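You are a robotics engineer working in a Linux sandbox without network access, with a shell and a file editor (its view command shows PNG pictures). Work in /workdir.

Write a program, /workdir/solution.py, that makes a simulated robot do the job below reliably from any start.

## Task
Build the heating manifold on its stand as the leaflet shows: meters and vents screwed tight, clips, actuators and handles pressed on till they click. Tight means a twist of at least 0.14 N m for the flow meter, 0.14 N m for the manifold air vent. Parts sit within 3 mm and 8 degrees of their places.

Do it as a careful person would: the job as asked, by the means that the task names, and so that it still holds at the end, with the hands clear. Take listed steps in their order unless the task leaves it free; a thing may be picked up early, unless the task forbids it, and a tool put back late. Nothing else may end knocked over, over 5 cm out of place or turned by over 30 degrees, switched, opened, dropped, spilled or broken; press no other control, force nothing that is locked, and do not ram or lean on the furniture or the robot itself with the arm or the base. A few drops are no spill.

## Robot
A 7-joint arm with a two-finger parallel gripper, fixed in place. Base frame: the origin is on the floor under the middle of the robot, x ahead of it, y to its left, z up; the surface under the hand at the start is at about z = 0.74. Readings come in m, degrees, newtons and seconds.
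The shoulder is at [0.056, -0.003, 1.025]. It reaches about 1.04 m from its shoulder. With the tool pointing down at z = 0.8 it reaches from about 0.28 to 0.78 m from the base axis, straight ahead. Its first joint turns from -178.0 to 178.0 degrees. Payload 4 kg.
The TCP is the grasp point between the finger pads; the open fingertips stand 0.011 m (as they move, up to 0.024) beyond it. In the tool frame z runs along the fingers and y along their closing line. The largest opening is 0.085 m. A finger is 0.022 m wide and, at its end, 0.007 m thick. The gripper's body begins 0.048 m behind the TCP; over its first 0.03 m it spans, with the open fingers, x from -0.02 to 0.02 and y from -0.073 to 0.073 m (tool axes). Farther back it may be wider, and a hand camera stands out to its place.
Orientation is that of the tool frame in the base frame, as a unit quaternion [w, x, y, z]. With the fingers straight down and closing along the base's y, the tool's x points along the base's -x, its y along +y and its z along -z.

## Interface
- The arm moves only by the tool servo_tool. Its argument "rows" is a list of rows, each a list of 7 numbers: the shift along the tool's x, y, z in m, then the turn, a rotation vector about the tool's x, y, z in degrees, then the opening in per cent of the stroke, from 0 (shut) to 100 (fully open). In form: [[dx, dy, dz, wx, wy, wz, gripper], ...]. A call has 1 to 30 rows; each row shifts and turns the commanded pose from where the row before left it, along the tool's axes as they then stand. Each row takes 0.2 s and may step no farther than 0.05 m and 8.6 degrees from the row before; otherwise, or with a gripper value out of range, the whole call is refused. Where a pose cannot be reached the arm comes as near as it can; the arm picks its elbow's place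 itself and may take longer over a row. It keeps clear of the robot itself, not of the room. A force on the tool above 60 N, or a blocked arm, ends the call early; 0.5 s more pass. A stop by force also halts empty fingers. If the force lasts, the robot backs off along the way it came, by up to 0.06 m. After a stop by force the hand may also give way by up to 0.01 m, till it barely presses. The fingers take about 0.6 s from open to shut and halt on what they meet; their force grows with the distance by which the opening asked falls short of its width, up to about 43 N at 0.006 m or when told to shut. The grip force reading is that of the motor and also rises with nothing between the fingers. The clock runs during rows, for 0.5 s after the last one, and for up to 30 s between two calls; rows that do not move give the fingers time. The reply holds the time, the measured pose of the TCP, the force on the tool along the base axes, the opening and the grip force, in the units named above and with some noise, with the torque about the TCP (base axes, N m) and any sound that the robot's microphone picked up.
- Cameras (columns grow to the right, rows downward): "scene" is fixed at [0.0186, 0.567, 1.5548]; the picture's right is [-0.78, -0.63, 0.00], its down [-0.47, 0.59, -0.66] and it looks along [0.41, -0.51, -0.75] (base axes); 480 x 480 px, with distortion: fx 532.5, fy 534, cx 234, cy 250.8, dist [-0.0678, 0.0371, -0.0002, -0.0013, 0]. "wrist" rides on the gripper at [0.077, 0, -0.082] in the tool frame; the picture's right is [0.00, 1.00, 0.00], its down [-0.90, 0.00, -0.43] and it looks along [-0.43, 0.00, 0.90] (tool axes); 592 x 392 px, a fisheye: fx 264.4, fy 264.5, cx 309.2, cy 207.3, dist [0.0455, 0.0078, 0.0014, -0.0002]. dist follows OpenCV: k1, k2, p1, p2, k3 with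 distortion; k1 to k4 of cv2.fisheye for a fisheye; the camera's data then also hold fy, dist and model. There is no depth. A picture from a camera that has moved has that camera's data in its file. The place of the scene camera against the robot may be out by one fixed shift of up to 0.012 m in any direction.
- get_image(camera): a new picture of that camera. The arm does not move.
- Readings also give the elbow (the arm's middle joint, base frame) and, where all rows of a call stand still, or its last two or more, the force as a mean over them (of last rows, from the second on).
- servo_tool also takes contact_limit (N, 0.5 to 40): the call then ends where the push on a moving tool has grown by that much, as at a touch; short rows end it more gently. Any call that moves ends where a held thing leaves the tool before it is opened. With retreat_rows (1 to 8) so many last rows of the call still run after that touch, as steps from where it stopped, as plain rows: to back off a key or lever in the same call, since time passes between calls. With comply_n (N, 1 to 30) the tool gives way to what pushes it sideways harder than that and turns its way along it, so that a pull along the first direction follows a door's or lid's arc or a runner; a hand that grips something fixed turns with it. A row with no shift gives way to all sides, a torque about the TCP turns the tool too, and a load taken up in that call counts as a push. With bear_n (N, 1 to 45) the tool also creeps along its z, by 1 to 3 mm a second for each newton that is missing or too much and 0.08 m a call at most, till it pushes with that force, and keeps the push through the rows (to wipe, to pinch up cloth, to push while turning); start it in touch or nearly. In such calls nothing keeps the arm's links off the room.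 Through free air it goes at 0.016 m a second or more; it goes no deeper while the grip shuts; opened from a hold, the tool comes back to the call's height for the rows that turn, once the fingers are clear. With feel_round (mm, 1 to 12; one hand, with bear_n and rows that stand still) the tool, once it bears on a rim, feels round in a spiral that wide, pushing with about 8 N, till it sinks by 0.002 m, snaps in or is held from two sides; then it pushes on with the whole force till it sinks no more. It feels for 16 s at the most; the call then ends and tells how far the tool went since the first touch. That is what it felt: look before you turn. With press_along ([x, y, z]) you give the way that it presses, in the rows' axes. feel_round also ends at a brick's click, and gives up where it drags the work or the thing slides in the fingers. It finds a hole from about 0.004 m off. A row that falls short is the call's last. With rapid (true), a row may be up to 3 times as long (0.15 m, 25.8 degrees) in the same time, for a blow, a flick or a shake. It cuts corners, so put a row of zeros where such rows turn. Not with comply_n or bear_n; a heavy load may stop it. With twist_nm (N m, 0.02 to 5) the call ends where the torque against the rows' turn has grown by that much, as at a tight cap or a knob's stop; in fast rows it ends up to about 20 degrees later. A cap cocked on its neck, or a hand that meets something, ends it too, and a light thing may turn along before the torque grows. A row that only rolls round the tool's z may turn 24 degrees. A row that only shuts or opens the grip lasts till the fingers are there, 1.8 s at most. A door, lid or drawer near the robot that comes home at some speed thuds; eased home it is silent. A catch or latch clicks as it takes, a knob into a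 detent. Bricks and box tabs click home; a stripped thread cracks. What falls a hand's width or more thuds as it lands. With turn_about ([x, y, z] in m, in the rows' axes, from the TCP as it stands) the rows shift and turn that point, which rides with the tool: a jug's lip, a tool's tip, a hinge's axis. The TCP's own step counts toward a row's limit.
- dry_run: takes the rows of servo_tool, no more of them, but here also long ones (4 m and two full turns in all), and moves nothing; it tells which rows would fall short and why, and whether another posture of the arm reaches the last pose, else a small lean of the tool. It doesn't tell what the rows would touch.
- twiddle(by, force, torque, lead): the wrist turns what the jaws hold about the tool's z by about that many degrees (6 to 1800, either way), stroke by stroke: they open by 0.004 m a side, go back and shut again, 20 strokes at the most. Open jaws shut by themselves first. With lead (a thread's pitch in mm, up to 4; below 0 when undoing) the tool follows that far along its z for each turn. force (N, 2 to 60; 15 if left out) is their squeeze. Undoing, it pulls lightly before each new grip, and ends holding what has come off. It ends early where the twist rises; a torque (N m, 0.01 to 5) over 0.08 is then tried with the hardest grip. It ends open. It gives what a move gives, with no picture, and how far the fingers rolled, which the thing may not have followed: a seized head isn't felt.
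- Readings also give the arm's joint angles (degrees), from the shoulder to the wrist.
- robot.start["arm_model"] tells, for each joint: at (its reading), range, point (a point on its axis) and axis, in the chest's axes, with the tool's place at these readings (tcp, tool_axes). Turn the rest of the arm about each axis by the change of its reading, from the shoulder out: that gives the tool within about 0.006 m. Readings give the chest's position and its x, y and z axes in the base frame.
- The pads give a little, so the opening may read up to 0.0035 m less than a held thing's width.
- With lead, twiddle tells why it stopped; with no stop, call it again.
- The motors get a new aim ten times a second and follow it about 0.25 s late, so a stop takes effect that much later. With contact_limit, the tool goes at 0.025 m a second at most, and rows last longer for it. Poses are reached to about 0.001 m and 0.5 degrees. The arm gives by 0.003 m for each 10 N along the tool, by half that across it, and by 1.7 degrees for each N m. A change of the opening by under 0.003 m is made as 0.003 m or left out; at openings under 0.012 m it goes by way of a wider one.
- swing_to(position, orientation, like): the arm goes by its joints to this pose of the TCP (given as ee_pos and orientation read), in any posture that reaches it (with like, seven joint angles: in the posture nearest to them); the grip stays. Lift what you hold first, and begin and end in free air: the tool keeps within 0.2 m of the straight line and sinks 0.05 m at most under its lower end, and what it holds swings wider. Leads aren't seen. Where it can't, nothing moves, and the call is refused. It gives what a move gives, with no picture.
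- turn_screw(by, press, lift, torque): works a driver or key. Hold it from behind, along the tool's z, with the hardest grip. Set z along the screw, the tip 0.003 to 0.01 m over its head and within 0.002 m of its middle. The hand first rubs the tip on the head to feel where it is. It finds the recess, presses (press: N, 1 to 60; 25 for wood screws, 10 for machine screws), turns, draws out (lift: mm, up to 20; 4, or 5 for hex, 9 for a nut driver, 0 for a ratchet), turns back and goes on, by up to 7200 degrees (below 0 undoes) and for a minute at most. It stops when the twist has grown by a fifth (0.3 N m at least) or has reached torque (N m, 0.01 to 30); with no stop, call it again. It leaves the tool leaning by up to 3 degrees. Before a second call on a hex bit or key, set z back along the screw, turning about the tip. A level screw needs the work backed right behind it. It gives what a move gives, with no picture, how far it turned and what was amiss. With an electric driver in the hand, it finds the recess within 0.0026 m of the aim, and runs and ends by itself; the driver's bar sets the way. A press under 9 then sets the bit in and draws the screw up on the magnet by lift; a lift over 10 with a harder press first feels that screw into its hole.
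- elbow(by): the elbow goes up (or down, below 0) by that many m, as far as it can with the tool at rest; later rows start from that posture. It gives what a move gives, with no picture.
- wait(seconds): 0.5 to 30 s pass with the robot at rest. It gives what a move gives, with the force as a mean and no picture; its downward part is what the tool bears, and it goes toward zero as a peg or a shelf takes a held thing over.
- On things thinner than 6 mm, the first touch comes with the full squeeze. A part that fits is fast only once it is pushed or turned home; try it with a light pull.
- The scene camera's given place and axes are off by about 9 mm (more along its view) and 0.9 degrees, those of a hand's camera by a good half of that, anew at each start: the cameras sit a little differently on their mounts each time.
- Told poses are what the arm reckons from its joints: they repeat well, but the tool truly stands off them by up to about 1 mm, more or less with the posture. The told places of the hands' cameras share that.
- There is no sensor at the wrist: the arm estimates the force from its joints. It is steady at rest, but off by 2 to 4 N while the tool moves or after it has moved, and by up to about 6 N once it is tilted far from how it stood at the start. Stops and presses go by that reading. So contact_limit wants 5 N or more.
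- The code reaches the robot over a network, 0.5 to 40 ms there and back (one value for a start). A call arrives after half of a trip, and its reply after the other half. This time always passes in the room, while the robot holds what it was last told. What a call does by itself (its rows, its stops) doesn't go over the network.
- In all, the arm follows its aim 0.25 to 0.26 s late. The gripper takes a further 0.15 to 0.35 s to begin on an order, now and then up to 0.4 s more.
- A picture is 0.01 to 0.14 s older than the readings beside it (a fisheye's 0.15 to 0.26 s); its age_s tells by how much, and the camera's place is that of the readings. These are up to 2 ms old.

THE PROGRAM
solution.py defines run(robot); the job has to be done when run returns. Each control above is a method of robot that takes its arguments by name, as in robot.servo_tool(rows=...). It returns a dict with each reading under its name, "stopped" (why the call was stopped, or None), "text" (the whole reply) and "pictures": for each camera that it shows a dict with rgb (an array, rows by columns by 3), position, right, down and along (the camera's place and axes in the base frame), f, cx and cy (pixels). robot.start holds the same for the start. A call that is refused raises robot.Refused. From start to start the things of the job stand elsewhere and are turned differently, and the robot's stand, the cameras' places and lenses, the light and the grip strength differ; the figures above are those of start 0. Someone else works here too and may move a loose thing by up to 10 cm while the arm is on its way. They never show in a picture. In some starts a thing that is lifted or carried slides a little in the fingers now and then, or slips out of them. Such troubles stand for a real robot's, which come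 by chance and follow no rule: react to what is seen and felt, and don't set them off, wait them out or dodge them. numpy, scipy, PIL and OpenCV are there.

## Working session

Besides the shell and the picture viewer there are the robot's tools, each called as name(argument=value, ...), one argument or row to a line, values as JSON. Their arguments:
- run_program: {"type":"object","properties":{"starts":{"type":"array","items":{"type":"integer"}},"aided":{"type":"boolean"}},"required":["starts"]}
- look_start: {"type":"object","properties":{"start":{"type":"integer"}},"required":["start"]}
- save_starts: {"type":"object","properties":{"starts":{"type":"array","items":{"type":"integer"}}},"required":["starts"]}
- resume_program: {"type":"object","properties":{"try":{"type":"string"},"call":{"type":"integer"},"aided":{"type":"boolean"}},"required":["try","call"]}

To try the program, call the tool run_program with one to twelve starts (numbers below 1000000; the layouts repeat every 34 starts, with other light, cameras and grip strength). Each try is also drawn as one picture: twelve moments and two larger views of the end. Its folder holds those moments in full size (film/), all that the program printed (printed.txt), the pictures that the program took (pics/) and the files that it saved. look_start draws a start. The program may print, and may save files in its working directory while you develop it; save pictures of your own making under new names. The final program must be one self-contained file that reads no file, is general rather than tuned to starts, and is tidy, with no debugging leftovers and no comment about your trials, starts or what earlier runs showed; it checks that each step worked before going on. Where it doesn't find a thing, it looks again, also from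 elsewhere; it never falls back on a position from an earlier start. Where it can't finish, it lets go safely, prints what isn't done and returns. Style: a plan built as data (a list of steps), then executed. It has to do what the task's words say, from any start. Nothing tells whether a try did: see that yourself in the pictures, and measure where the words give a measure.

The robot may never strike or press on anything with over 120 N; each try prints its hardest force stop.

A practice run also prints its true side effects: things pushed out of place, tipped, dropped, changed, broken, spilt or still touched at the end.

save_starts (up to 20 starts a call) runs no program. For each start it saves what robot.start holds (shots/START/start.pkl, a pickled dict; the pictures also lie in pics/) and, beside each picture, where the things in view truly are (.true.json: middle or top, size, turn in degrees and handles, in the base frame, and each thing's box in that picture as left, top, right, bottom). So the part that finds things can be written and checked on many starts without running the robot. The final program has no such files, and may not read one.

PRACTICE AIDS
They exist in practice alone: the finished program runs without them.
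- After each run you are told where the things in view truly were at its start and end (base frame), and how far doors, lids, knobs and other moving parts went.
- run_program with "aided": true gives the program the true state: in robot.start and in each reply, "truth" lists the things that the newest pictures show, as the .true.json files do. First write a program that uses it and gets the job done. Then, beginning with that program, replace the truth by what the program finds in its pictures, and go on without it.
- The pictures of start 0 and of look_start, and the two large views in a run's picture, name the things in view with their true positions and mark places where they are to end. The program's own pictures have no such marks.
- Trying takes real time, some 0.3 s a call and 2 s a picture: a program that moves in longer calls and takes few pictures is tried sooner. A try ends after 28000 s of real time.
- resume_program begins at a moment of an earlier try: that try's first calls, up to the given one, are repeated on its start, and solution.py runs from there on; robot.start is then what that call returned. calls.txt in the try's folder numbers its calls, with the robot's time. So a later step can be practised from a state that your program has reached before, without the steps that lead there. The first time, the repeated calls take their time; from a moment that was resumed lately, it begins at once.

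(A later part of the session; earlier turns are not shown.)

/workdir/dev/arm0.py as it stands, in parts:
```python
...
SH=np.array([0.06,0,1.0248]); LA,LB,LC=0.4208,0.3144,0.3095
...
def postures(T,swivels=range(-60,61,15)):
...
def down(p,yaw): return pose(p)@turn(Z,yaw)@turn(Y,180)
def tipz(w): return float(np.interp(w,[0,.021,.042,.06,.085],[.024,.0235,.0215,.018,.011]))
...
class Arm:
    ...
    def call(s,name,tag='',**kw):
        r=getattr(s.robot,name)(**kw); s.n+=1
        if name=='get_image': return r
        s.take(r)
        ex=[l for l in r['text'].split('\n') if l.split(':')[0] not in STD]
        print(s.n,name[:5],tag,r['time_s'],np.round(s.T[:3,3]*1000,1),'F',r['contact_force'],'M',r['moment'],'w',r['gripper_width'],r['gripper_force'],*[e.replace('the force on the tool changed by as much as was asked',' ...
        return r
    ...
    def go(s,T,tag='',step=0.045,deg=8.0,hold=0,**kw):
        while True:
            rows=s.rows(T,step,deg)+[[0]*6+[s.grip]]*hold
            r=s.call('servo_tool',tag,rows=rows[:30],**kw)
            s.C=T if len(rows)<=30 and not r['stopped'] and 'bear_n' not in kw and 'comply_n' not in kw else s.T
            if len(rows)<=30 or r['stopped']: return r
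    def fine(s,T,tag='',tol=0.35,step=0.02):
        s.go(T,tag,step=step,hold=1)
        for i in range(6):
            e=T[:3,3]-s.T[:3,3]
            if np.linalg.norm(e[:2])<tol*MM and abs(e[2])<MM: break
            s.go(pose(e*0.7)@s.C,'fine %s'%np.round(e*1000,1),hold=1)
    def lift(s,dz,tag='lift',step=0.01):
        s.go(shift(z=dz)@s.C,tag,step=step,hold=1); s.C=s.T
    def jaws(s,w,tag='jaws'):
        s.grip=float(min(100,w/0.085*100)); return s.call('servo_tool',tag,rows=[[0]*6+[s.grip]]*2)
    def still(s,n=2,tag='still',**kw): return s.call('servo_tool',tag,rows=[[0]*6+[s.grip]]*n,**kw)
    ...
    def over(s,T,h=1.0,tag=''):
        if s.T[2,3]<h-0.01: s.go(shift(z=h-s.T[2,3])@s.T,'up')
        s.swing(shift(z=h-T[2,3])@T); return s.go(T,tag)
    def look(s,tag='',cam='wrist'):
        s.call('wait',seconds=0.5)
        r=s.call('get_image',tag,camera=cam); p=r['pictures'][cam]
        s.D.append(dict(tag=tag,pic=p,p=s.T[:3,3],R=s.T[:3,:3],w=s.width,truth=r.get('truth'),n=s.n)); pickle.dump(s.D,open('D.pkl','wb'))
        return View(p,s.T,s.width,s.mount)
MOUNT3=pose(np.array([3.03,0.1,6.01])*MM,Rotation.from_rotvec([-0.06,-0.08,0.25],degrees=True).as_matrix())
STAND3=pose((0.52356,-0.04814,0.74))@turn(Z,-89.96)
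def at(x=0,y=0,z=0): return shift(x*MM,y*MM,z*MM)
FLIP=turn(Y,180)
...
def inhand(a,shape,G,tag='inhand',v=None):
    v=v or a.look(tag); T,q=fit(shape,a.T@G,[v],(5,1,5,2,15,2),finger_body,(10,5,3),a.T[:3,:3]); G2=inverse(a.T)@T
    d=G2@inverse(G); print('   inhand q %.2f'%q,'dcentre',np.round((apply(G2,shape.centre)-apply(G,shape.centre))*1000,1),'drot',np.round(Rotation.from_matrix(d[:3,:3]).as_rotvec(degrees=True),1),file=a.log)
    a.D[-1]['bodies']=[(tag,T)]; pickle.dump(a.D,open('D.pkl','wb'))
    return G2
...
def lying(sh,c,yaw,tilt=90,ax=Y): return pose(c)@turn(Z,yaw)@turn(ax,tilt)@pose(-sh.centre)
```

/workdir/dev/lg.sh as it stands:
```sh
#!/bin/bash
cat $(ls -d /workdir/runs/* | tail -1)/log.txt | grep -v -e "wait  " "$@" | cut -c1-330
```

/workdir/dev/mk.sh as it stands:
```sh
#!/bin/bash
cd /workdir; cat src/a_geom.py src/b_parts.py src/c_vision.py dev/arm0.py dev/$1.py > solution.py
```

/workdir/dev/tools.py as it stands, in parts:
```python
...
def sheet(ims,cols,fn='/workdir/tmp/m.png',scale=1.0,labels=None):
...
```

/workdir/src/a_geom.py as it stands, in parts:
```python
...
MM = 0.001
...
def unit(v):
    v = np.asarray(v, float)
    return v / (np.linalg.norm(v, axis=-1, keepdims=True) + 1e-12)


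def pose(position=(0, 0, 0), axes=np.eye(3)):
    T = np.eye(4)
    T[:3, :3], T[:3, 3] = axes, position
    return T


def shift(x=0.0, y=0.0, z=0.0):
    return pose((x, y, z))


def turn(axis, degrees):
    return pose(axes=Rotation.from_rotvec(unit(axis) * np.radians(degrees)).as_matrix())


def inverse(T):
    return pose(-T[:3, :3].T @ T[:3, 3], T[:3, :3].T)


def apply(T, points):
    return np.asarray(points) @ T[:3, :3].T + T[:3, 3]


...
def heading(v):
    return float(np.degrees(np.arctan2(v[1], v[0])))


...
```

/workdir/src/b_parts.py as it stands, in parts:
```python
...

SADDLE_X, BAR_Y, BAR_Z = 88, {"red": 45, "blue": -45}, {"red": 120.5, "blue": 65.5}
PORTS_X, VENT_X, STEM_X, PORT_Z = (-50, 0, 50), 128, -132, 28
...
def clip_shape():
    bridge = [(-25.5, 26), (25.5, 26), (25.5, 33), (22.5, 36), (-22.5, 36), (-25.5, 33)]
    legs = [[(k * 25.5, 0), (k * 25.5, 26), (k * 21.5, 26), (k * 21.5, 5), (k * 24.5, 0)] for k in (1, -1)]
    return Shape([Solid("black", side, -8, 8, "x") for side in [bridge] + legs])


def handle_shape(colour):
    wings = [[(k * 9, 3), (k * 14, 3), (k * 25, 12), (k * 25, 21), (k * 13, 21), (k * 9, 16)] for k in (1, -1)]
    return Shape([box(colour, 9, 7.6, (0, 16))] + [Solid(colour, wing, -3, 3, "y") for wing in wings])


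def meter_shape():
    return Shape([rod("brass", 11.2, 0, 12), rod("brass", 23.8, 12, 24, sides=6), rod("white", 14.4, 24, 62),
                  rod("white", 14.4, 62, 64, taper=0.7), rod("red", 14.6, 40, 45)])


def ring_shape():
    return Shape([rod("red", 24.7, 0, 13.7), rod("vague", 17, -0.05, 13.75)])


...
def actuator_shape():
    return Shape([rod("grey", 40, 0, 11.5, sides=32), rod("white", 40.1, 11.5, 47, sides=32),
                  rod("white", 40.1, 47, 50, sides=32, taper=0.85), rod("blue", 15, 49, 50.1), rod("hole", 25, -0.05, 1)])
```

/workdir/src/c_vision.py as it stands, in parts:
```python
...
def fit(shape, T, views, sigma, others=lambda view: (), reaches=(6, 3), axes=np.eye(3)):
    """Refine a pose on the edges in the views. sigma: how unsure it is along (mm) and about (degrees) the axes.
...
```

View /workdir/tmp/m.png

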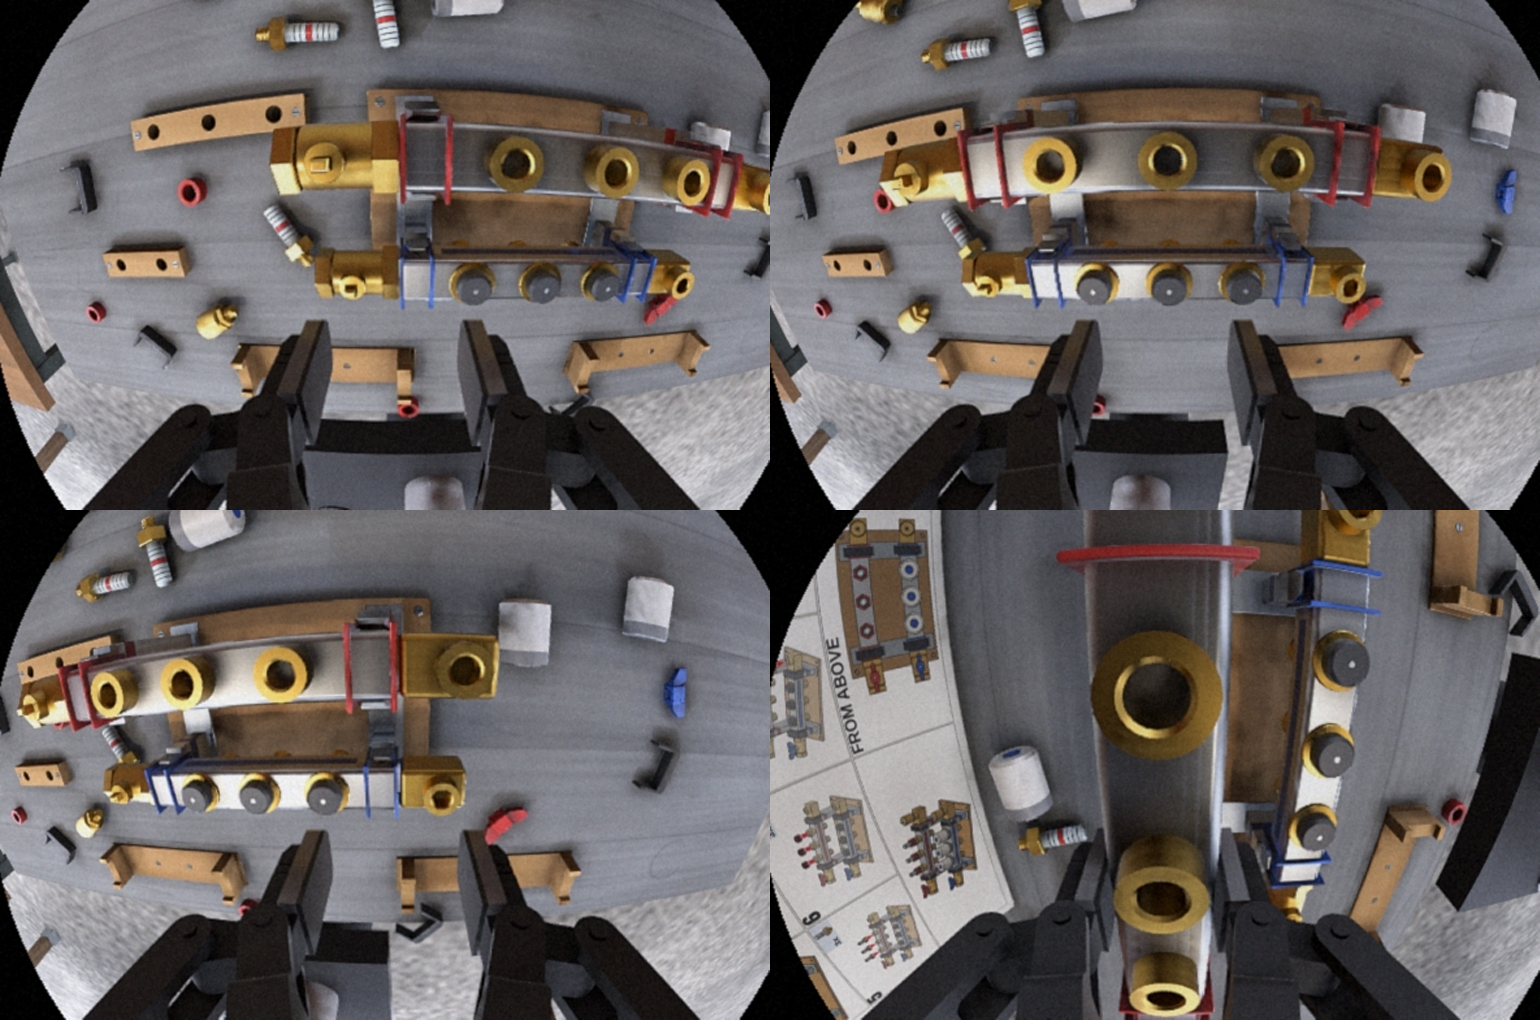

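```bash
cd /workdir && sed -i 's/{"red": 120.5, "blue": 65.5}/{"red": 121.6, "blue": 66.6}/' src/b_parts.py && cat >> dev/arm0.py <<'EOF'
BAR3={c:STAND3@at(0,BAR_Y[c],BAR_Z[c]) for c in BAR_Y}
def tilted(T,zpart,t,camdown,w,h=None):
    """tool pose on a lying part: tip middle over the part's axis at zpart (mm), t deg from vertical"""
    a=unit(T[:3,2]*[1,1,0]); t=np.radians(t)
    z=-(np.sin(t)*a+np.cos(t)*Z); x=(np.cos(t)*a-np.sin(t)*Z)*(1 if camdown else -1)
    tip=apply(T,np.array([0,0,zpart*MM])); tip[2]=0.74+(0.002+0.011*np.sin(t) if h is None else h*MM)
    return pose(tip-z*tipz(w),np.c_[x,np.cross(z,x),z])
def survey(a,shape,T,tag):
    c=apply(T,shape.centre); az=heading(c-SH); vs=[]
    for j,(yaw,dx) in enumerate(((0,0.0),(90,0.0))):
        P=down((c[0],c[1],0.83),az+180+yaw); P=pose(-P[:3,0]*0.04)@P
        (a.over(P) if j==0 else a.go(P)); vs.append(a.look(tag))
    T2,q=fit(shape,T,vs,(6,6,0,0,0,10),finger_body,(14,8,4,3))
    print('   survey',tag,'q %.2f'%q,np.round(apply(T2,shape.centre)*1000,1),round(heading(T2[:3,2]),1),file=a.log)
    return T2
def pick(a,P,wopen):
    a.jaws(wopen); a.over(shift(z=.05)@P); a.fine(P,'grasp',step=0.01); a.jaws(0); a.still(3); G=a.T.copy(); a.lift(.02,step=0.005); a.lift(.08,step=0.02); return G
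def setdown(a,P,above=0.02,lim=8,deep=0.005,tag='set'):
    a.go(shift(z=-deep)@P@inverse(a.T)@a.C if False else shift(z=-deep-above)@a.C,tag+' to %s'%np.round(P[:3,3]*1000,1),step=0.002,contact_limit=lim); a.still(3)
def press(a,S,ztop,forces=(10,20,30,40,45),yaw=0):
    P=S@at(0,0,ztop+24)@turn(Z,yaw)@FLIP
    a.jaws(0); a.over(shift(z=.025)@P,h=1.03); a.fine(shift(z=.02)@P); a.go(shift(z=-.002)@P,'touch; home z %.1f'%(P[2,3]*1000),step=0.002,contact_limit=6); a.still(3)
    for f in forces:
        r=a.still(8,'bear %d'%f,bear_n=f)
        if 'click' in r['text']: break
    a.lift(.04); a.look('pressed')
EOF
cat > dev/e6.py <<'EOF'
def run(robot):
    a=Arm(robot,MOUNT3); CL=clip_shape()
    for c,yaw,col,x,sy,camdown,t in (((.5525,.4018,.748),-94,'blue',88,0,True,35),((.4649,-.4202,.748),-102.6,'red',-88,180,False,50)):
        a.jaws(0.07)
        T=survey(a,CL,lying(CL,c,yaw),'clip')
        P=pick(a,tilted(T,22,t,camdown,0.051),0.065); G=inverse(P)@T
        S=BAR3[col]@at(x,0,16-26)@turn(Z,sy); P=S@inverse(G)
        a.over(shift(z=.04)@P,h=1.02); a.fine(shift(z=.035)@P); v=a.look('above'); G2=inhand(a,CL,G,'clip',v); a.look('s','scene')
        setdown(a,P,0.035); a.look('set'); a.jaws(0.06); a.lift(.05); a.look('released')
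        press(a,S,36,yaw=-90)
EOF
dev/mk.sh e6; sed -n 1,30p dev/d2.py | cut -c1-220
```

```text
from dev.dims import *
from dev.d1 import V,D,D2
import warnings; warnings.simplefilter('ignore')
P0,mount=pickle.load(open('tmp/d1.pkl','rb'))
P=dict(msd=12,mh0=13,mh1=25,mhd=24,mtd=14.5,mL=64,mr0=43,mr1=47.5,
 vsd=12,vh0=12,vh1=18,vb1=52,vbd=29,vcd=10,vL=58,vhd=21, ad=40,ab=12,aL=50,ac=2, rd=25,rh=14,ri=16,
 cx=8,cy=25.5,ci=21.5,cb=26,cL=36,ct=6, hx=9,hy=8,hz=15,wx=25,wy=3,w0=4,w1=22,wa=13,wb=12,wc=13,
 k1=45,k2=80,kw=14,kh=14,kd=13,kp=25,kq=50, px=11,pt=24,pl=37.5,pth=7)
G=lambda P:type('G',(),P)
def meter(P):
    g=G(P); return Shape([rod('brass',g.msd,0,g.mh0),rod('brass',g.mhd,g.mh0,g.mh1,sides=6),rod('white',g.mtd,g.mh1,g.mL-2),rod('white',g.mtd,g.mL-2,g.mL,taper=.7),rod('red',g.mtd+.2,g.mr0,g.mr1)])
def vent(P):
    g=G(P); return Shape([rod('brass',g.vsd,0,g.vh0),rod('brass',g.vhd,g.vh0,g.vh1),rod('brass',g.vbd,g.vh1,g.vb1-2),rod('brass',g.vbd,g.vb1-2,g.vb1,taper=.86),rod('black',g.vcd,g.vb1,g.vL)])
def act(P):
    g=G(P); return Shape([rod('bench',g.ad,0,g.ab,sides=32),rod('white',g.ad,g.ab,g.aL-g.ac,sides=32),rod('white',g.ad,g.aL-g.ac,g.aL,taper=.9,sides=32)])
def ring(P):
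    g=G(P); return Shape([rod('red',g.rd,0,g.rh),rod('vague',g.ri,1,g.rh+.05)])
def clip(P):
    g=G(P); return Shape([Solid('black',[(-g.cy,g.cb),(g.cy,g.cb),(g.cy,g.cL-3),(g.cy-3,g.cL),(3-g.cy,g.cL),(-g.cy,g.cL-3)],-g.cx,g.cx,'x')]+[Solid('black',[(k*g.cy,0),(k*g.cy,g.cb),(k*g.ci,g.cb),(k*g.ci,g.ct),(k*(g.cy-1
def handle(P,m):
    g=G(P); return Shape([box(m,g.hx,g.hy,(0,g.hz))]+[Solid(m,[(k*g.hx,g.w0),(k*g.wa,g.w0),(k*g.wx,g.wb),(k*g.wx,g.w1),(k*g.wc,g.w1),(k*g.hx,g.hz)],-g.wy,g.wy,'y') for k in (1,-1)])
def holder(P,n):
    g=G(P); return Shape([box('wood',g.k1 if n==2 else g.k2,g.kw,(0,g.kh))]+[rod('hole',g.kd,1,g.kh+.05,(x,0)) for x in ((-g.kp,g.kp) if n==2 else (-g.kq,0,g.kq))])
def lying(make,c,yaw,tilt=90,ax=Y):
    sh=make(P); return pose(c)@turn(Z,yaw)@turn(ax,tilt)@pose(-sh.centre)
flat=[.01,.01,1e-7,1e-7,1e-7,.1]; up=[.01,.01,.001,1e-7,1e-7,.1]
objs=[dict(name='meter',make=meter,T=lying(meter,(.489,.149,.751),124,97,X),dof=up,views=[22,23,14,16]),
dict(name='meter',make=meter,T=lying(meter,(.66,.13,.751),-3,97,X),dof=up,views=[24,25,26,27,19]),
dict(name='vent',make=vent,T=lying(vent,(.723,.214,.7545),245),dof=up,views=[28,29,30,31]),
dict(name='clip',make=clip,T=lying(clip,(.553,.4,.748),-95),dof=up,views=[32,33,34,35]),
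```

resume_program(
  try="011_start3",
  call=73,
)

```text
start 3: the program crashed; ended at 196 s after 62 calls; force stops 0; side effects: none; picture: runs/012_start3/film.png
truly, at the start (base frame, m): flow bar middle [0.335, 0.142, 0.782], turned -90.0 degrees; return bar middle [0.335, -0.238, 0.782], turned -90.0 degrees; red lock ring middle [0.535, 0.243, 0.747], turned -87.0 degrees; red lock ring middle [0.395, 0.444, 0.747], turned -52.0 degrees; red lock ring middle [0.273, 0.042, 0.747], turned -9.0 degrees; saddle clip middle [0.348, 0.358, 0.748], turned -46.0 degrees; saddle clip middle [0.553, 0.4, 0.748], turned -95.0 degrees; saddle clip middle [0.466, -0.422, 0.748], turned -103.0 degrees; saddle clip middle [0.258, -0.172, 0.748], turned -162.0 degrees; flow meter middle [0.66, 0.13, 0.751], turned -3.0 degrees; valve actuator middle [0.62, -0.363, 0.76], turned -2.0 degrees; flow meter middle [0.675, 0.062, 0.751], turned -81.0 degrees; valve actuator middle [0.688, 0.001, 0.76], turned -82.0 degrees; flow meter middle [0.489, 0.149, 0.751], turned 124.0 degrees; valve actuator middle [0.586, -0.248, 0.76], turned 1.0 degrees; manifold air vent middle [0.723, 0.214, 0.754], turned 65.0 degrees
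truly, at the end (base frame, m): flow bar middle [0.569, -0.044, 0.857], turned -90.0 degrees; return bar middle [0.48, -0.043, 0.802], turned -90.0 degrees; red lock ring middle [0.535, 0.243, 0.747], turned -87.0 degrees; red lock ring middle [0.395, 0.444, 0.747], turned -52.0 degrees; red lock ring middle [0.273, 0.042, 0.747], turned -9.0 degrees; saddle clip middle [0.348, 0.358, 0.748], turned -46.0 degrees; saddle clip middle [0.48, -0.138, 0.814], turned 91.0 degrees; saddle clip middle [0.466, -0.422, 0.748], turned -103.0 degrees; saddle clip middle [0.258, -0.172, 0.748], turned -162.0 degrees; flow meter middle [0.66, 0.13, 0.751], turned -3.0 degrees; valve actuator middle [0.62, -0.363, 0.76], turned -2.0 degrees; flow meter middle [0.675, 0.062, 0.751], turned -81.0 degrees; valve actuator middle [0.688, 0.001, 0.76], turned -82.0 degrees; flow meter middle [0.489, 0.149, 0.751], turned 124.0 degrees; valve actuator middle [0.586, -0.248, 0.76], turned 1.0 degrees; manifold air vent middle [0.723, 0.214, 0.754], turned 65.0 degrees
Traceback (most recent call last):
  File "solution.py", line 509, in run
    P=pick(a,tilted(T,22,t,camdown,0.051),0.065); G=inverse(P)@T
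  File "solution.py", line 494, in pick
    a.jaws(wopen); a.over(shift(z=.05)@P); a.fine(P,'grasp',step=0.01); a.jaws(0); a.still(3); G=a.T.copy(); a.lift(.02,step=0.005); a.lift(.08,step=0.02); return G
                   ~~~~~~^^^^^^^^^^^^^^^^
  File "solution.py", line 453, in over
    s.swing(shift(z=h-T[2,3])@T); return s.go(T,tag)
    ~~~~~~~^^^^^^^^^^^^^^^^^^^^^
  File "solution.py", line 448, in swing
    if q is None: q=best_posture(T,np.array(s.last['joint angles']))
                    ~~~~~~~~~~~~^^^^^^^^^^^^^^^^^^^^^^^^^^^^^^^^^^^^
  File "solution.py", line 406, in best_posture
    return min(c,key=lambda x:x[0])[1]
           ~~~^^^^^^^^^^^^^^^^^^^^^
ValueError: min() iterable argument is empty
```

```bash
cd /workdir && dev/lg.sh -e " fine " ; python3 -c "
import pickle
from dev.tools import sheet
D=pickle.load(open('runs/012_start3/D.pkl','rb'))
print([d['tag'] for d in D])
sheet([d['pic']['rgb'] for d in D[2:7]],3,labels=[d['tag'] for d in D[2:7]])
"
```

```text
1 servo jaws 92.2 [ 513.3 -148.   955.4] F [-0.6, -0.6, 1.4] M [0.11, -0.07, -0.03] w 0.0704 0.0
2 servo up 93.0 [ 513.4 -148.3  999.7] F [-0.1, -1.7, 2.3] M [0.31, -0.04, 0.0] w 0.0704 0.0
3 swing  96.4 [521.9 376.5 999.6] F [-1.6, -1.1, 1.3] M [0.12, -0.28, -0.02] w 0.0704 0.1
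4 servo  97.7 [521.5 376.8 830.2] F [-0.2, 0.7, 1.9] M [-0.11, 0.19, -0.1] w 0.0704 0.2
7 servo  101.6 [578.3 370.1 830.5] F [-1.0, -0.5, 2.8] M [0.0, 0.04, -0.12] w 0.0704 0.1
   survey clip q 0.33 [550.8 401.5 748. ] -94.5
10 servo jaws 104.0 [578.1 370.9 830.1] F [-0.9, 0.0, 3.0] M [-0.05, -0.01, -0.11] w 0.0655 0.2
11 servo up 106.0 [578.6 371.4 999.1] F [-0.4, -2.2, 2.5] M [0.27, 0.07, -0.03] w 0.0655 0.0
12 swing  116.0 [550.4 386.4 999.6] F [-1.0, -2.3, 1.2] M [0.25, 0.21, -0.23] w 0.0655 0.1
13 servo  118.3 [549.5 386.7 814.7] F [1.4, -1.8, 2.7] M [0.07, 0.24, 0.07] w 0.0655 0.0
14 servo grasp 120.2 [549.6 386.1 764.6] F [-0.4, -2.8, 5.5] M [-0.04, 0.09, -0.15] w 0.0655 0.0
15 servo jaws 122.0 [549.7 386.1 764.8] F [-0.5, -2.8, 5.2] M [0.0, 0.1, -0.16] w 0.0513 40.0
16 servo still 123.1 [549.7 386.1 764.8] F [-0.5, -2.8, 5.3] M [-0.02, 0.07, -0.15] w 0.0513 39.9
17 servo lift 124.8 [549.4 386.  785.1] F [-0.6, -1.9, 2.4] M [0.02, 0.09, -0.19] w 0.0513 39.5
18 servo lift 126.3 [549.7 386.1 865.2] F [-1.8, -1.0, 1.7] M [0.19, 0.1, -0.16] w 0.0513 39.7
19 servo up 128.3 [ 549.7  386.5 1019. ] F [-1.0, -1.6, 2.5] M [0.03, 0.04, -0.11] w 0.0513 39.6
20 swing  133.7 [ 478.8 -119.4 1019. ] F [-0.4, 2.4, -1.1] M [-0.55, 0.0, 0.25] w 0.0513 39.9
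21 servo  134.9 [ 478.4 -118.9  869.1] F [-0.2, 0.6, -1.0] M [-0.26, -0.22, 0.35] w 0.0513 39.9
22 servo  136.6 [ 478.4 -119.3  865.3] F [0.0, 0.4, -1.1] M [-0.27, -0.22, 0.16] w 0.0513 40.0
   inhand q 0.32 dcentre [-1.  -0.7 -0.3] drot [-3.3  1.1 -2.8]
27 servo set to [ 478.7 -119.4  830.1] 142.9 [ 480.  -119.9  832.7] F [0.5, 0.8, -1.7] M [-0.73, -0.38, 0.69] w 0.0513 39.6 stopped in row 19: TOUCH
28 servo still 144.0 [ 479.9 -120.   832.7] F [1.2, 1.4, -0.8] M [-0.73, -0.45, 0.73] w 0.0513 39.6
31 servo jaws 146.3 [ 478.8 -119.3  833.3] F [-1.0, 1.9, 0.2] M [-0.47, -0.24, 0.43] w 0.06 0.1
32 servo lift 148.2 [ 478.7 -118.5  883.2] F [-1.7, 0.7, -0.4] M [-0.36, -0.04, 0.29] w 0.06 0.1
35 servo jaws 151.2 [ 478.6 -118.6  882.9] F [-1.6, 0.8, -0.7] M [-0.39, -0.05, 0.27] w 0.0 32.1
36 servo up 152.6 [ 478.8 -119.9 1030.1] F [1.2, 1.0, -1.3] M [-0.3, 0.19, -0.07] w 0.0 31.8
37 swing  160.7 [ 478.8 -136.1 1030.3] F [-1.4, 0.6, 0.7] M [-0.21, -0.06, -0.02] w 0.0 32.3
38 servo  162.0 [ 478.1 -136.1  881.2] F [-0.9, -2.3, 0.7] M [0.37, 0.01, 0.09] w 0.0 31.7
39 servo  162.9 [ 478.3 -135.9  876.7] F [-2.3, -0.7, 1.2] M [0.2, -0.31, 0.06] w 0.0 31.8
42 servo touch; home z 856.6 167.5 [ 478.5 -136.3  857.4] F [-1.1, 0.0, 3.4] M [0.1, -0.04, 0.04] w 0.0 30.1 stopped in row 11: TOUCH
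43 servo still 168.6 [ 478.7 -136.4  857.4] F [-1.2, 0.2, 2.9] M [0.1, -0.1, 0.02] w 0.0 32.3
44 servo bear 10 170.7 [ 478.9 -136.5  857.3] F [-3.1, 0.7, 11.1] M [0.13, -0.01, -0.05] w 0.0 29.7
45 servo bear 20 172.8 [ 479.  -136.6  857.1] F [-5.5, 1.3, 19.1] M [0.16, 0.07, -0.06] w 0.0 29.7
46 servo bear 30 174.9 [ 478.8 -136.5  855.7] F [-7.7, 1.8, 30.0] M [0.21, 0.27, -0.1] w 0.0 29.9 heard: snap
47 servo bear 40 177.0 [ 478.8 -136.4  855.7] F [-9.9, 2.4, 39.7] M [0.25, 0.35, -0.11] w 0.0 29.9
48 servo bear 45 179.1 [ 478.8 -136.4  855.6] F [-10.8, 2.8, 43.5] M [0.26, 0.42, -0.11] w 0.0 30.2
49 servo lift 180.8 [ 479.  -136.3  875.4] F [-0.3, 0.4, 1.3] M [-0.14, -0.11, -0.22] w 0.0 32.3
52 servo jaws 183.6 [ 479.1 -136.3  875.5] F [-0.2, 0.4, 1.1] M [-0.15, -0.08, -0.19] w 0.0699 0.0
53 servo up 184.7 [ 479.3 -136.7 1000.4] F [-0.5, 1.0, 1.5] M [0.05, 0.04, -0.12] w 0.0699 0.0
54 swing  186.7 [ 436.9 -391.3  999.8] F [1.9, -0.6, 1.6] M [0.16, 0.4, -0.02] w 0.0699 0.0
55 servo  188.0 [ 437.5 -391.7  830.9] F [-1.3, 0.0, 2.9] M [0.02, -0.22, -0.15] w 0.0699 0.7
58 servo  191.9 [ 436.2 -448.4  830.4] F [0.1, -0.8, 1.1] M [0.25, 0.19, 0.1] w 0.0699 0.0
   survey clip q 0.30 [ 465.  -420.4  748. ] -102.8
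61 servo jaws 194.3 [ 435.9 -448.2  830.1] F [-0.4, -1.0, 1.1] M [0.27, 0.11, 0.08] w 0.0649 0.1
62 servo up 196.3 [ 435.7 -448.4  999.4] F [0.7, -1.9, 2.7] M [0.42, 0.13, -0.02] w 0.0649 0.0
['clip', 'clip', 'above', 's', 'set', 'released', 'pressed', 'clip', 'clip']
```

View /workdir/tmp/m.png

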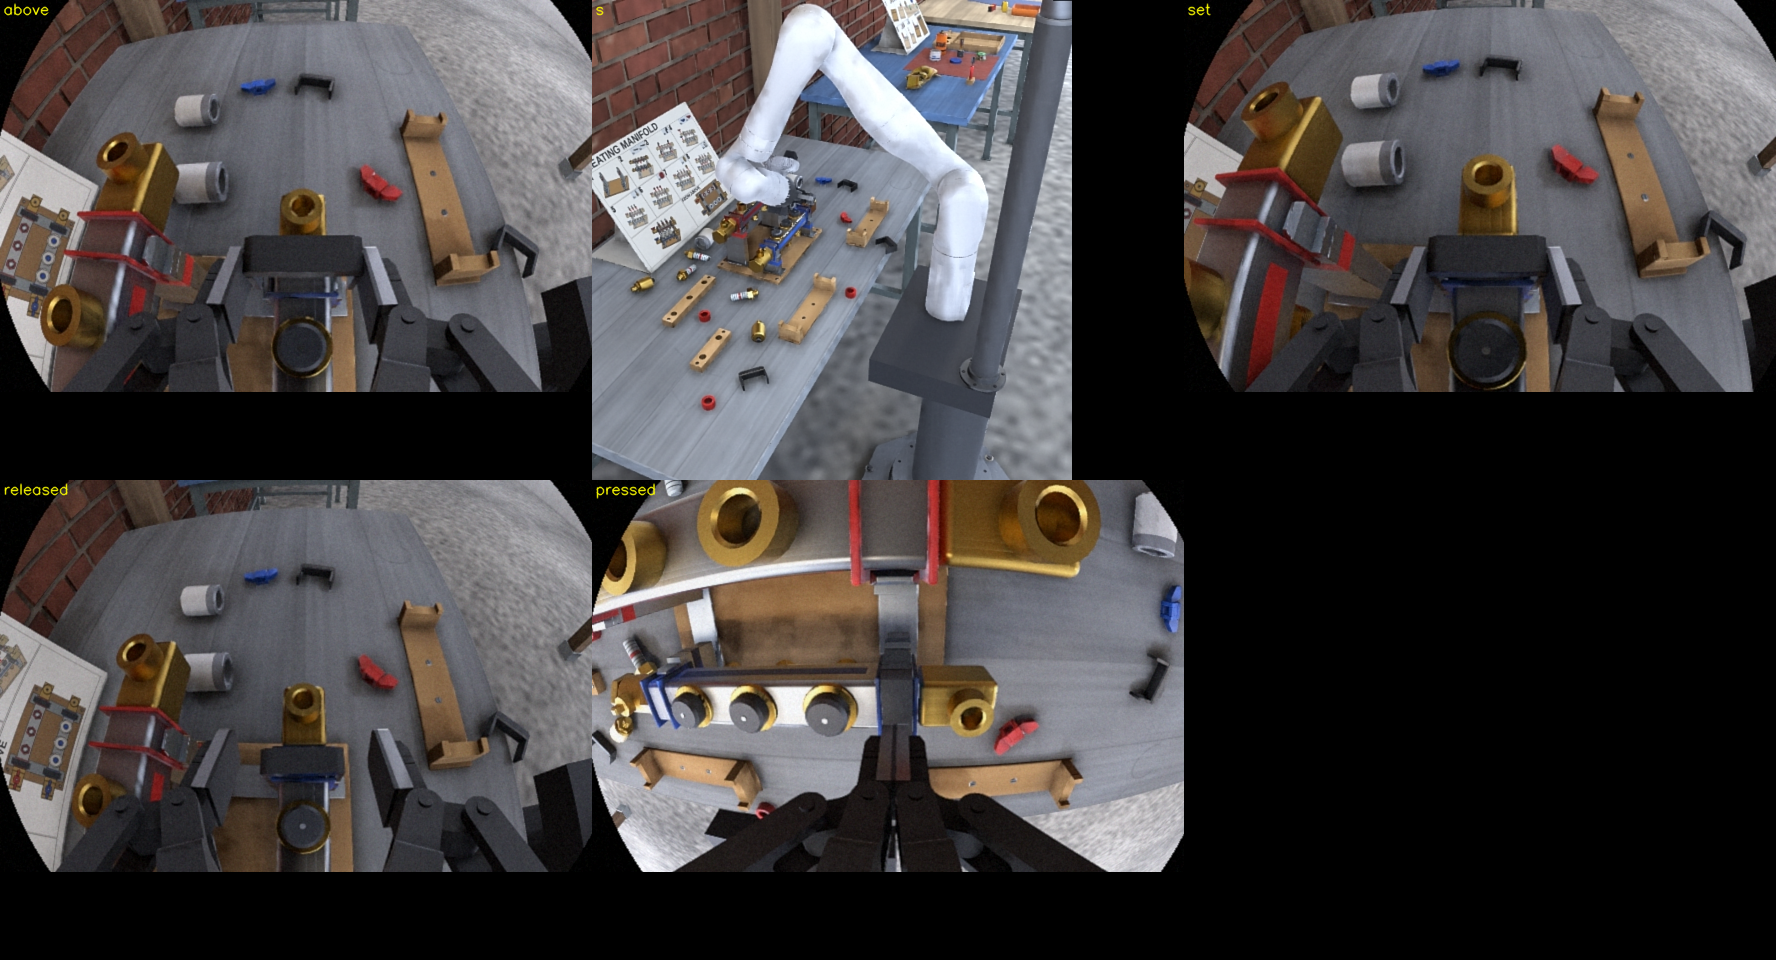

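```bash
cd /workdir && sed -i "s/if 'click' in r\['text'\]: break/if 'heard' in r['text']: break/; s/def press(a,S,ztop,forces=(10,20,30,40,45)/def press(a,S,ztop,forces=(10,15,20,25,30,35,40,45)/" dev/arm0.py && cat >> dev/arm0.py <<'EOF'
def reachable(P): return all(any(m>2 for q,sw,m in postures(shift(z=dz)@P)) for dz in (0,0.1,0.2))
def relocate(a,shape,T,zpart,w,to,yaw):
    P=tilted(T,zpart,0,True,w); 
    if heading(P[:3,0])-heading(P[:3,3])>90: pass
    P=pick(a,P,w+0.015); G=inverse(P)@T; c=apply(T,shape.centre)
    T2=pose((*to,c[2]))@turn(Z,yaw-heading(T[:3,2]))@pose(-c)@T; P=T2@inverse(G)
    a.over(shift(z=.02)@P); setdown(a,P,0.02); a.jaws(w+0.015); a.lift(.05); return T2
EOF
cat > dev/e7.py <<'EOF'
def run(robot):
    a=Arm(robot,MOUNT3); H=handle_shape('red'); M=meter_shape(); R=ring_shape(); A=actuator_shape()
    a.jaws(0.07)
    T=survey(a,H,lying(H,(.4039,-.2495,.7476),-46.2,90,X),'handle')
    P=pick(a,tilted(T,15,35,True,0.05),0.064); G=inverse(P)@T
    S=BAR3['blue']@at(STEM_X,0,23)
    S=min([S,S@turn(Z,180)],key=lambda S:-(S@inverse(G))[0,2]); P=S@inverse(G)
    a.over(shift(z=.04)@P,h=1.02); a.fine(shift(z=.025)@P); v=a.look('above'); G2=inhand(a,H,G,'handle',v)
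    setdown(a,P,0.025); a.look('set'); a.jaws(0.06); a.lift(.05); a.look('released')
    press(a,S,16,yaw=0)
    a.jaws(0.04)
    T=survey(a,M,lying(M,(.4876,.1503,.751),124,97,X),'meter')
    P=pick(a,tilted(T,40,35,True,0.0145),0.035); G=inverse(P)@T
    S=BAR3['red']@at(0,0,28-12)
    S=max([S@turn(Z,y) for y in range(0,360,5)],key=lambda S:(S@inverse(G))[0,2]); P=S@inverse(G)
    a.over(shift(z=.04)@P,h=1.05); a.fine(shift(z=.025)@P); v=a.look('above'); G2=inhand(a,M,G,'meter',v)
    setdown(a,P,0.025); a.look('set'); a.jaws(0.03); a.look('open'); a.lift(.05); a.look('released')
    P=S@at(0,0,14+24)@turn(Z,-heading(S[:3,0])+90)@FLIP
    a.jaws(0.04); a.over(shift(z=.05)@P,h=1.05); a.look('over'); a.fine(P,step=0.01); a.look('at')
    for i in range(3):
        r=a.call('twiddle',by=1080,force=15,torque=0.2,lead=1.5); print(r['text'],file=a.log); a.look('tw')
EOF
dev/mk.sh e7; grep -n "clip" runs/012_start3/calls.txt | head; sed -n '120,126p' runs/012_start3/calls.txt | cut -c1-150
```

```text
120 177.0 s servo_tool
121 179.1 s servo_tool
122 180.8 s servo_tool
123 181.8 s wait
124 181.8 s get_image
125 183.6 s servo_tool
126 184.7 s servo_tool
```

resume_program(
  try="011_start3",
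  call=73,
)

```text
start 3: the program crashed; ended at 122 s after 19 calls; force stops 0; side effects: mf handle1 is still touched; picture: runs/013_start3/film.png
truly, at the start (base frame, m): flow bar middle [0.335, 0.142, 0.782], turned -90.0 degrees; return bar middle [0.335, -0.238, 0.782], turned -90.0 degrees; red lock ring middle [0.535, 0.243, 0.747], turned -87.0 degrees; red lock ring middle [0.395, 0.444, 0.747], turned -52.0 degrees; red lock ring middle [0.273, 0.042, 0.747], turned -9.0 degrees; saddle clip middle [0.348, 0.358, 0.748], turned -46.0 degrees; saddle clip middle [0.553, 0.4, 0.748], turned -95.0 degrees; saddle clip middle [0.466, -0.422, 0.748], turned -103.0 degrees; saddle clip middle [0.258, -0.172, 0.748], turned -162.0 degrees; flow meter middle [0.66, 0.13, 0.751], turned -3.0 degrees; valve actuator middle [0.62, -0.363, 0.76], turned -2.0 degrees; flow meter middle [0.675, 0.062, 0.751], turned -81.0 degrees; valve actuator middle [0.688, 0.001, 0.76], turned -82.0 degrees; flow meter middle [0.489, 0.149, 0.751], turned 124.0 degrees; valve actuator middle [0.586, -0.248, 0.76], turned 1.0 degrees; manifold air vent middle [0.723, 0.214, 0.754], turned 65.0 degrees
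truly, at the end (base frame, m): flow bar middle [0.569, -0.044, 0.857], turned -90.0 degrees; return bar middle [0.48, -0.043, 0.802], turned -90.0 degrees; red lock ring middle [0.535, 0.243, 0.747], turned -87.0 degrees; red lock ring middle [0.395, 0.444, 0.747], turned -52.0 degrees; red lock ring middle [0.273, 0.042, 0.747], turned -9.0 degrees; saddle clip middle [0.348, 0.358, 0.748], turned -46.0 degrees; saddle clip middle [0.553, 0.4, 0.748], turned -95.0 degrees; saddle clip middle [0.466, -0.422, 0.748], turned -103.0 degrees; saddle clip middle [0.258, -0.172, 0.748], turned -162.0 degrees; flow meter middle [0.66, 0.13, 0.751], turned -3.0 degrees; valve actuator middle [0.62, -0.363, 0.76], turned -2.0 degrees; flow meter middle [0.675, 0.062, 0.751], turned -81.0 degrees; valve actuator middle [0.688, 0.001, 0.76], turned -82.0 degrees; flow meter middle [0.489, 0.149, 0.751], turned 124.0 degrees; valve actuator middle [0.586, -0.248, 0.76], turned 1.0 degrees; manifold air vent middle [0.723, 0.214, 0.754], turned 65.0 degrees
Traceback (most recent call last):
  File "solution.py", line 518, in run
    a.over(shift(z=.04)@P,h=1.02); a.fine(shift(z=.025)@P); v=a.look('above'); G2=inhand(a,H,G,'handle',v)
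    ~~~~~~^^^^^^^^^^^^^^^^^^^^^^^
  File "solution.py", line 453, in over
    s.swing(shift(z=h-T[2,3])@T); return s.go(T,tag)
    ~~~~~~~^^^^^^^^^^^^^^^^^^^^^
  File "solution.py", line 448, in swing
    if q is None: q=best_posture(T,np.array(s.last['joint angles']))
                    ~~~~~~~~~~~~^^^^^^^^^^^^^^^^^^^^^^^^^^^^^^^^^^^^
  File "solution.py", line 406, in best_posture
    return min(c,key=lambda x:x[0])[1]
           ~~~^^^^^^^^^^^^^^^^^^^^^
ValueError: min() iterable argument is empty
```

```bash
cd /workdir && cat >> dev/arm0.py <<'EOF'
def bestyaw(S,G,yaws,want=None):
    c=[]
    for y in yaws:
        P=S@turn(Z,y)@inverse(G)
        m=min(max([m-abs(sw)*.3 for q,sw,m in postures(shift(z=dz)@P)],default=-99) for dz in (0,.1,.2))
        c.append((m,y))
    return S@turn(Z,max(c)[1])
EOF
cat > dev/e7.py <<'EOF'
def run(robot):
    a=Arm(robot,MOUNT3); H=handle_shape('red'); M=meter_shape(); R=ring_shape(); A=actuator_shape()
    a.jaws(0.07)
    T=survey(a,H,lying(H,(.4039,-.2495,.7476),-46.2,90,X),'handle')
    P=pick(a,tilted(T,15,35,True,0.05),0.064); G=inverse(P)@T
    S=bestyaw(pose((0.42,-0.29,0.74)),G,range(0,360,15)); P=S@inverse(G)
    a.over(shift(z=.04)@P,h=0.92); a.fine(shift(z=.025)@P); v=a.look('above'); G2=inhand(a,H,G,'handle',v)
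    setdown(a,P,0.025); a.look('set'); a.jaws(0.06); a.lift(.05); a.look('released')
    T=survey(a,H,S,'standing'); T=bestyaw(T,inverse(turn(Z,90)@FLIP),(0,180))
    P=pick(a,T@at(0,0,8+21)@turn(Z,90)@FLIP,0.064); G=inverse(P)@T
    S=bestyaw(BAR3['blue']@at(STEM_X,0,23),G,(0,180)); P=S@inverse(G)
    a.over(shift(z=.04)@P,h=1.02); a.fine(shift(z=.025)@P); v=a.look('above'); G2=inhand(a,H,G,'handle',v)
    setdown(a,P,0.025); a.look('set'); a.jaws(0.06); a.lift(.05); a.look('released')
    press(a,S,16,yaw=0)
    a.jaws(0.04)
    T=survey(a,M,lying(M,(.4876,.1503,.751),124,97,X),'meter')
    P=pick(a,tilted(T,40,35,True,0.0145),0.035); G=inverse(P)@T
    S=bestyaw(BAR3['red']@at(0,0,28-12),G,range(0,360,10)); P=S@inverse(G)
    a.over(shift(z=.04)@P,h=1.05); a.fine(shift(z=.025)@P); v=a.look('above'); G2=inhand(a,M,G,'meter',v)
    setdown(a,P,0.025); a.look('set'); a.jaws(0.03); a.look('open'); a.lift(.05); a.look('released')
    P=BAR3['red']@at(0,0,16+18+22)@turn(Z,-90)@FLIP
    a.jaws(0.04); a.over(shift(z=.05)@P,h=1.05); a.look('over'); a.fine(P,step=0.01); a.look('at')
    for i in range(3):
        r=a.call('twiddle',by=1080,force=15,torque=0.2,lead=1.5); print(r['text'],file=a.log); a.look('tw')
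EOF
dev/mk.sh e7
```

```text
(no output)
```

resume_program(
  try="011_start3",
  call=73,
)

```text
start 3: the program crashed; ended at 261 s after 108 calls; force stops 1, the hardest at 68 N; side effects: none; picture: runs/014_start3/film.png
truly, at the start (base frame, m): flow bar middle [0.335, 0.142, 0.782], turned -90.0 degrees; return bar middle [0.335, -0.238, 0.782], turned -90.0 degrees; red lock ring middle [0.535, 0.243, 0.747], turned -87.0 degrees; red lock ring middle [0.395, 0.444, 0.747], turned -52.0 degrees; red lock ring middle [0.273, 0.042, 0.747], turned -9.0 degrees; saddle clip middle [0.348, 0.358, 0.748], turned -46.0 degrees; saddle clip middle [0.553, 0.4, 0.748], turned -95.0 degrees; saddle clip middle [0.466, -0.422, 0.748], turned -103.0 degrees; saddle clip middle [0.258, -0.172, 0.748], turned -162.0 degrees; flow meter middle [0.66, 0.13, 0.751], turned -3.0 degrees; valve actuator middle [0.62, -0.363, 0.76], turned -2.0 degrees; flow meter middle [0.675, 0.062, 0.751], turned -81.0 degrees; valve actuator middle [0.688, 0.001, 0.76], turned -82.0 degrees; flow meter middle [0.489, 0.149, 0.751], turned 124.0 degrees; valve actuator middle [0.586, -0.248, 0.76], turned 1.0 degrees; manifold air vent middle [0.723, 0.214, 0.754], turned 65.0 degrees
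truly, at the end (base frame, m): flow bar middle [0.569, -0.044, 0.857], turned -90.0 degrees; return bar middle [0.48, -0.044, 0.802], turned -90.0 degrees; red lock ring middle [0.535, 0.243, 0.747], turned -87.0 degrees; red lock ring middle [0.395, 0.444, 0.747], turned -52.0 degrees; red lock ring middle [0.273, 0.042, 0.747], turned -9.0 degrees; saddle clip middle [0.348, 0.358, 0.748], turned -46.0 degrees; saddle clip middle [0.553, 0.4, 0.748], turned -95.0 degrees; saddle clip middle [0.466, -0.422, 0.748], turned -103.0 degrees; saddle clip middle [0.258, -0.172, 0.748], turned -162.0 degrees; flow meter middle [0.66, 0.13, 0.751], turned -3.0 degrees; valve actuator middle [0.62, -0.363, 0.76], turned -2.0 degrees; flow meter middle [0.675, 0.062, 0.751], turned -81.0 degrees; valve actuator middle [0.688, 0.001, 0.76], turned -82.0 degrees; flow meter middle [0.489, 0.149, 0.751], turned 124.0 degrees; valve actuator middle [0.586, -0.248, 0.76], turned 1.0 degrees; manifold air vent middle [0.723, 0.214, 0.754], turned 65.0 degrees
Traceback (most recent call last):
  File "solution.py", line 534, in run
    P=pick(a,tilted(T,40,35,True,0.0145),0.035); G=inverse(P)@T
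  File "solution.py", line 494, in pick
    a.jaws(wopen); a.over(shift(z=.05)@P); a.fine(P,'grasp',step=0.01); a.jaws(0); a.still(3); G=a.T.copy(); a.lift(.02,step=0.005); a.lift(.08,step=0.02); return G
                   ~~~~~~^^^^^^^^^^^^^^^^
  File "solution.py", line 453, in over
    s.swing(shift(z=h-T[2,3])@T); return s.go(T,tag)
    ~~~~~~~^^^^^^^^^^^^^^^^^^^^^
  File "solution.py", line 448, in swing
    if q is None: q=best_posture(T,np.array(s.last['joint angles']))
                    ~~~~~~~~~~~~^^^^^^^^^^^^^^^^^^^^^^^^^^^^^^^^^^^^
  File "solution.py", line 406, in best_posture
    return min(c,key=lambda x:x[0])[1]
           ~~~^^^^^^^^^^^^^^^^^^^^^
ValueError: min() iterable argument is empty
```

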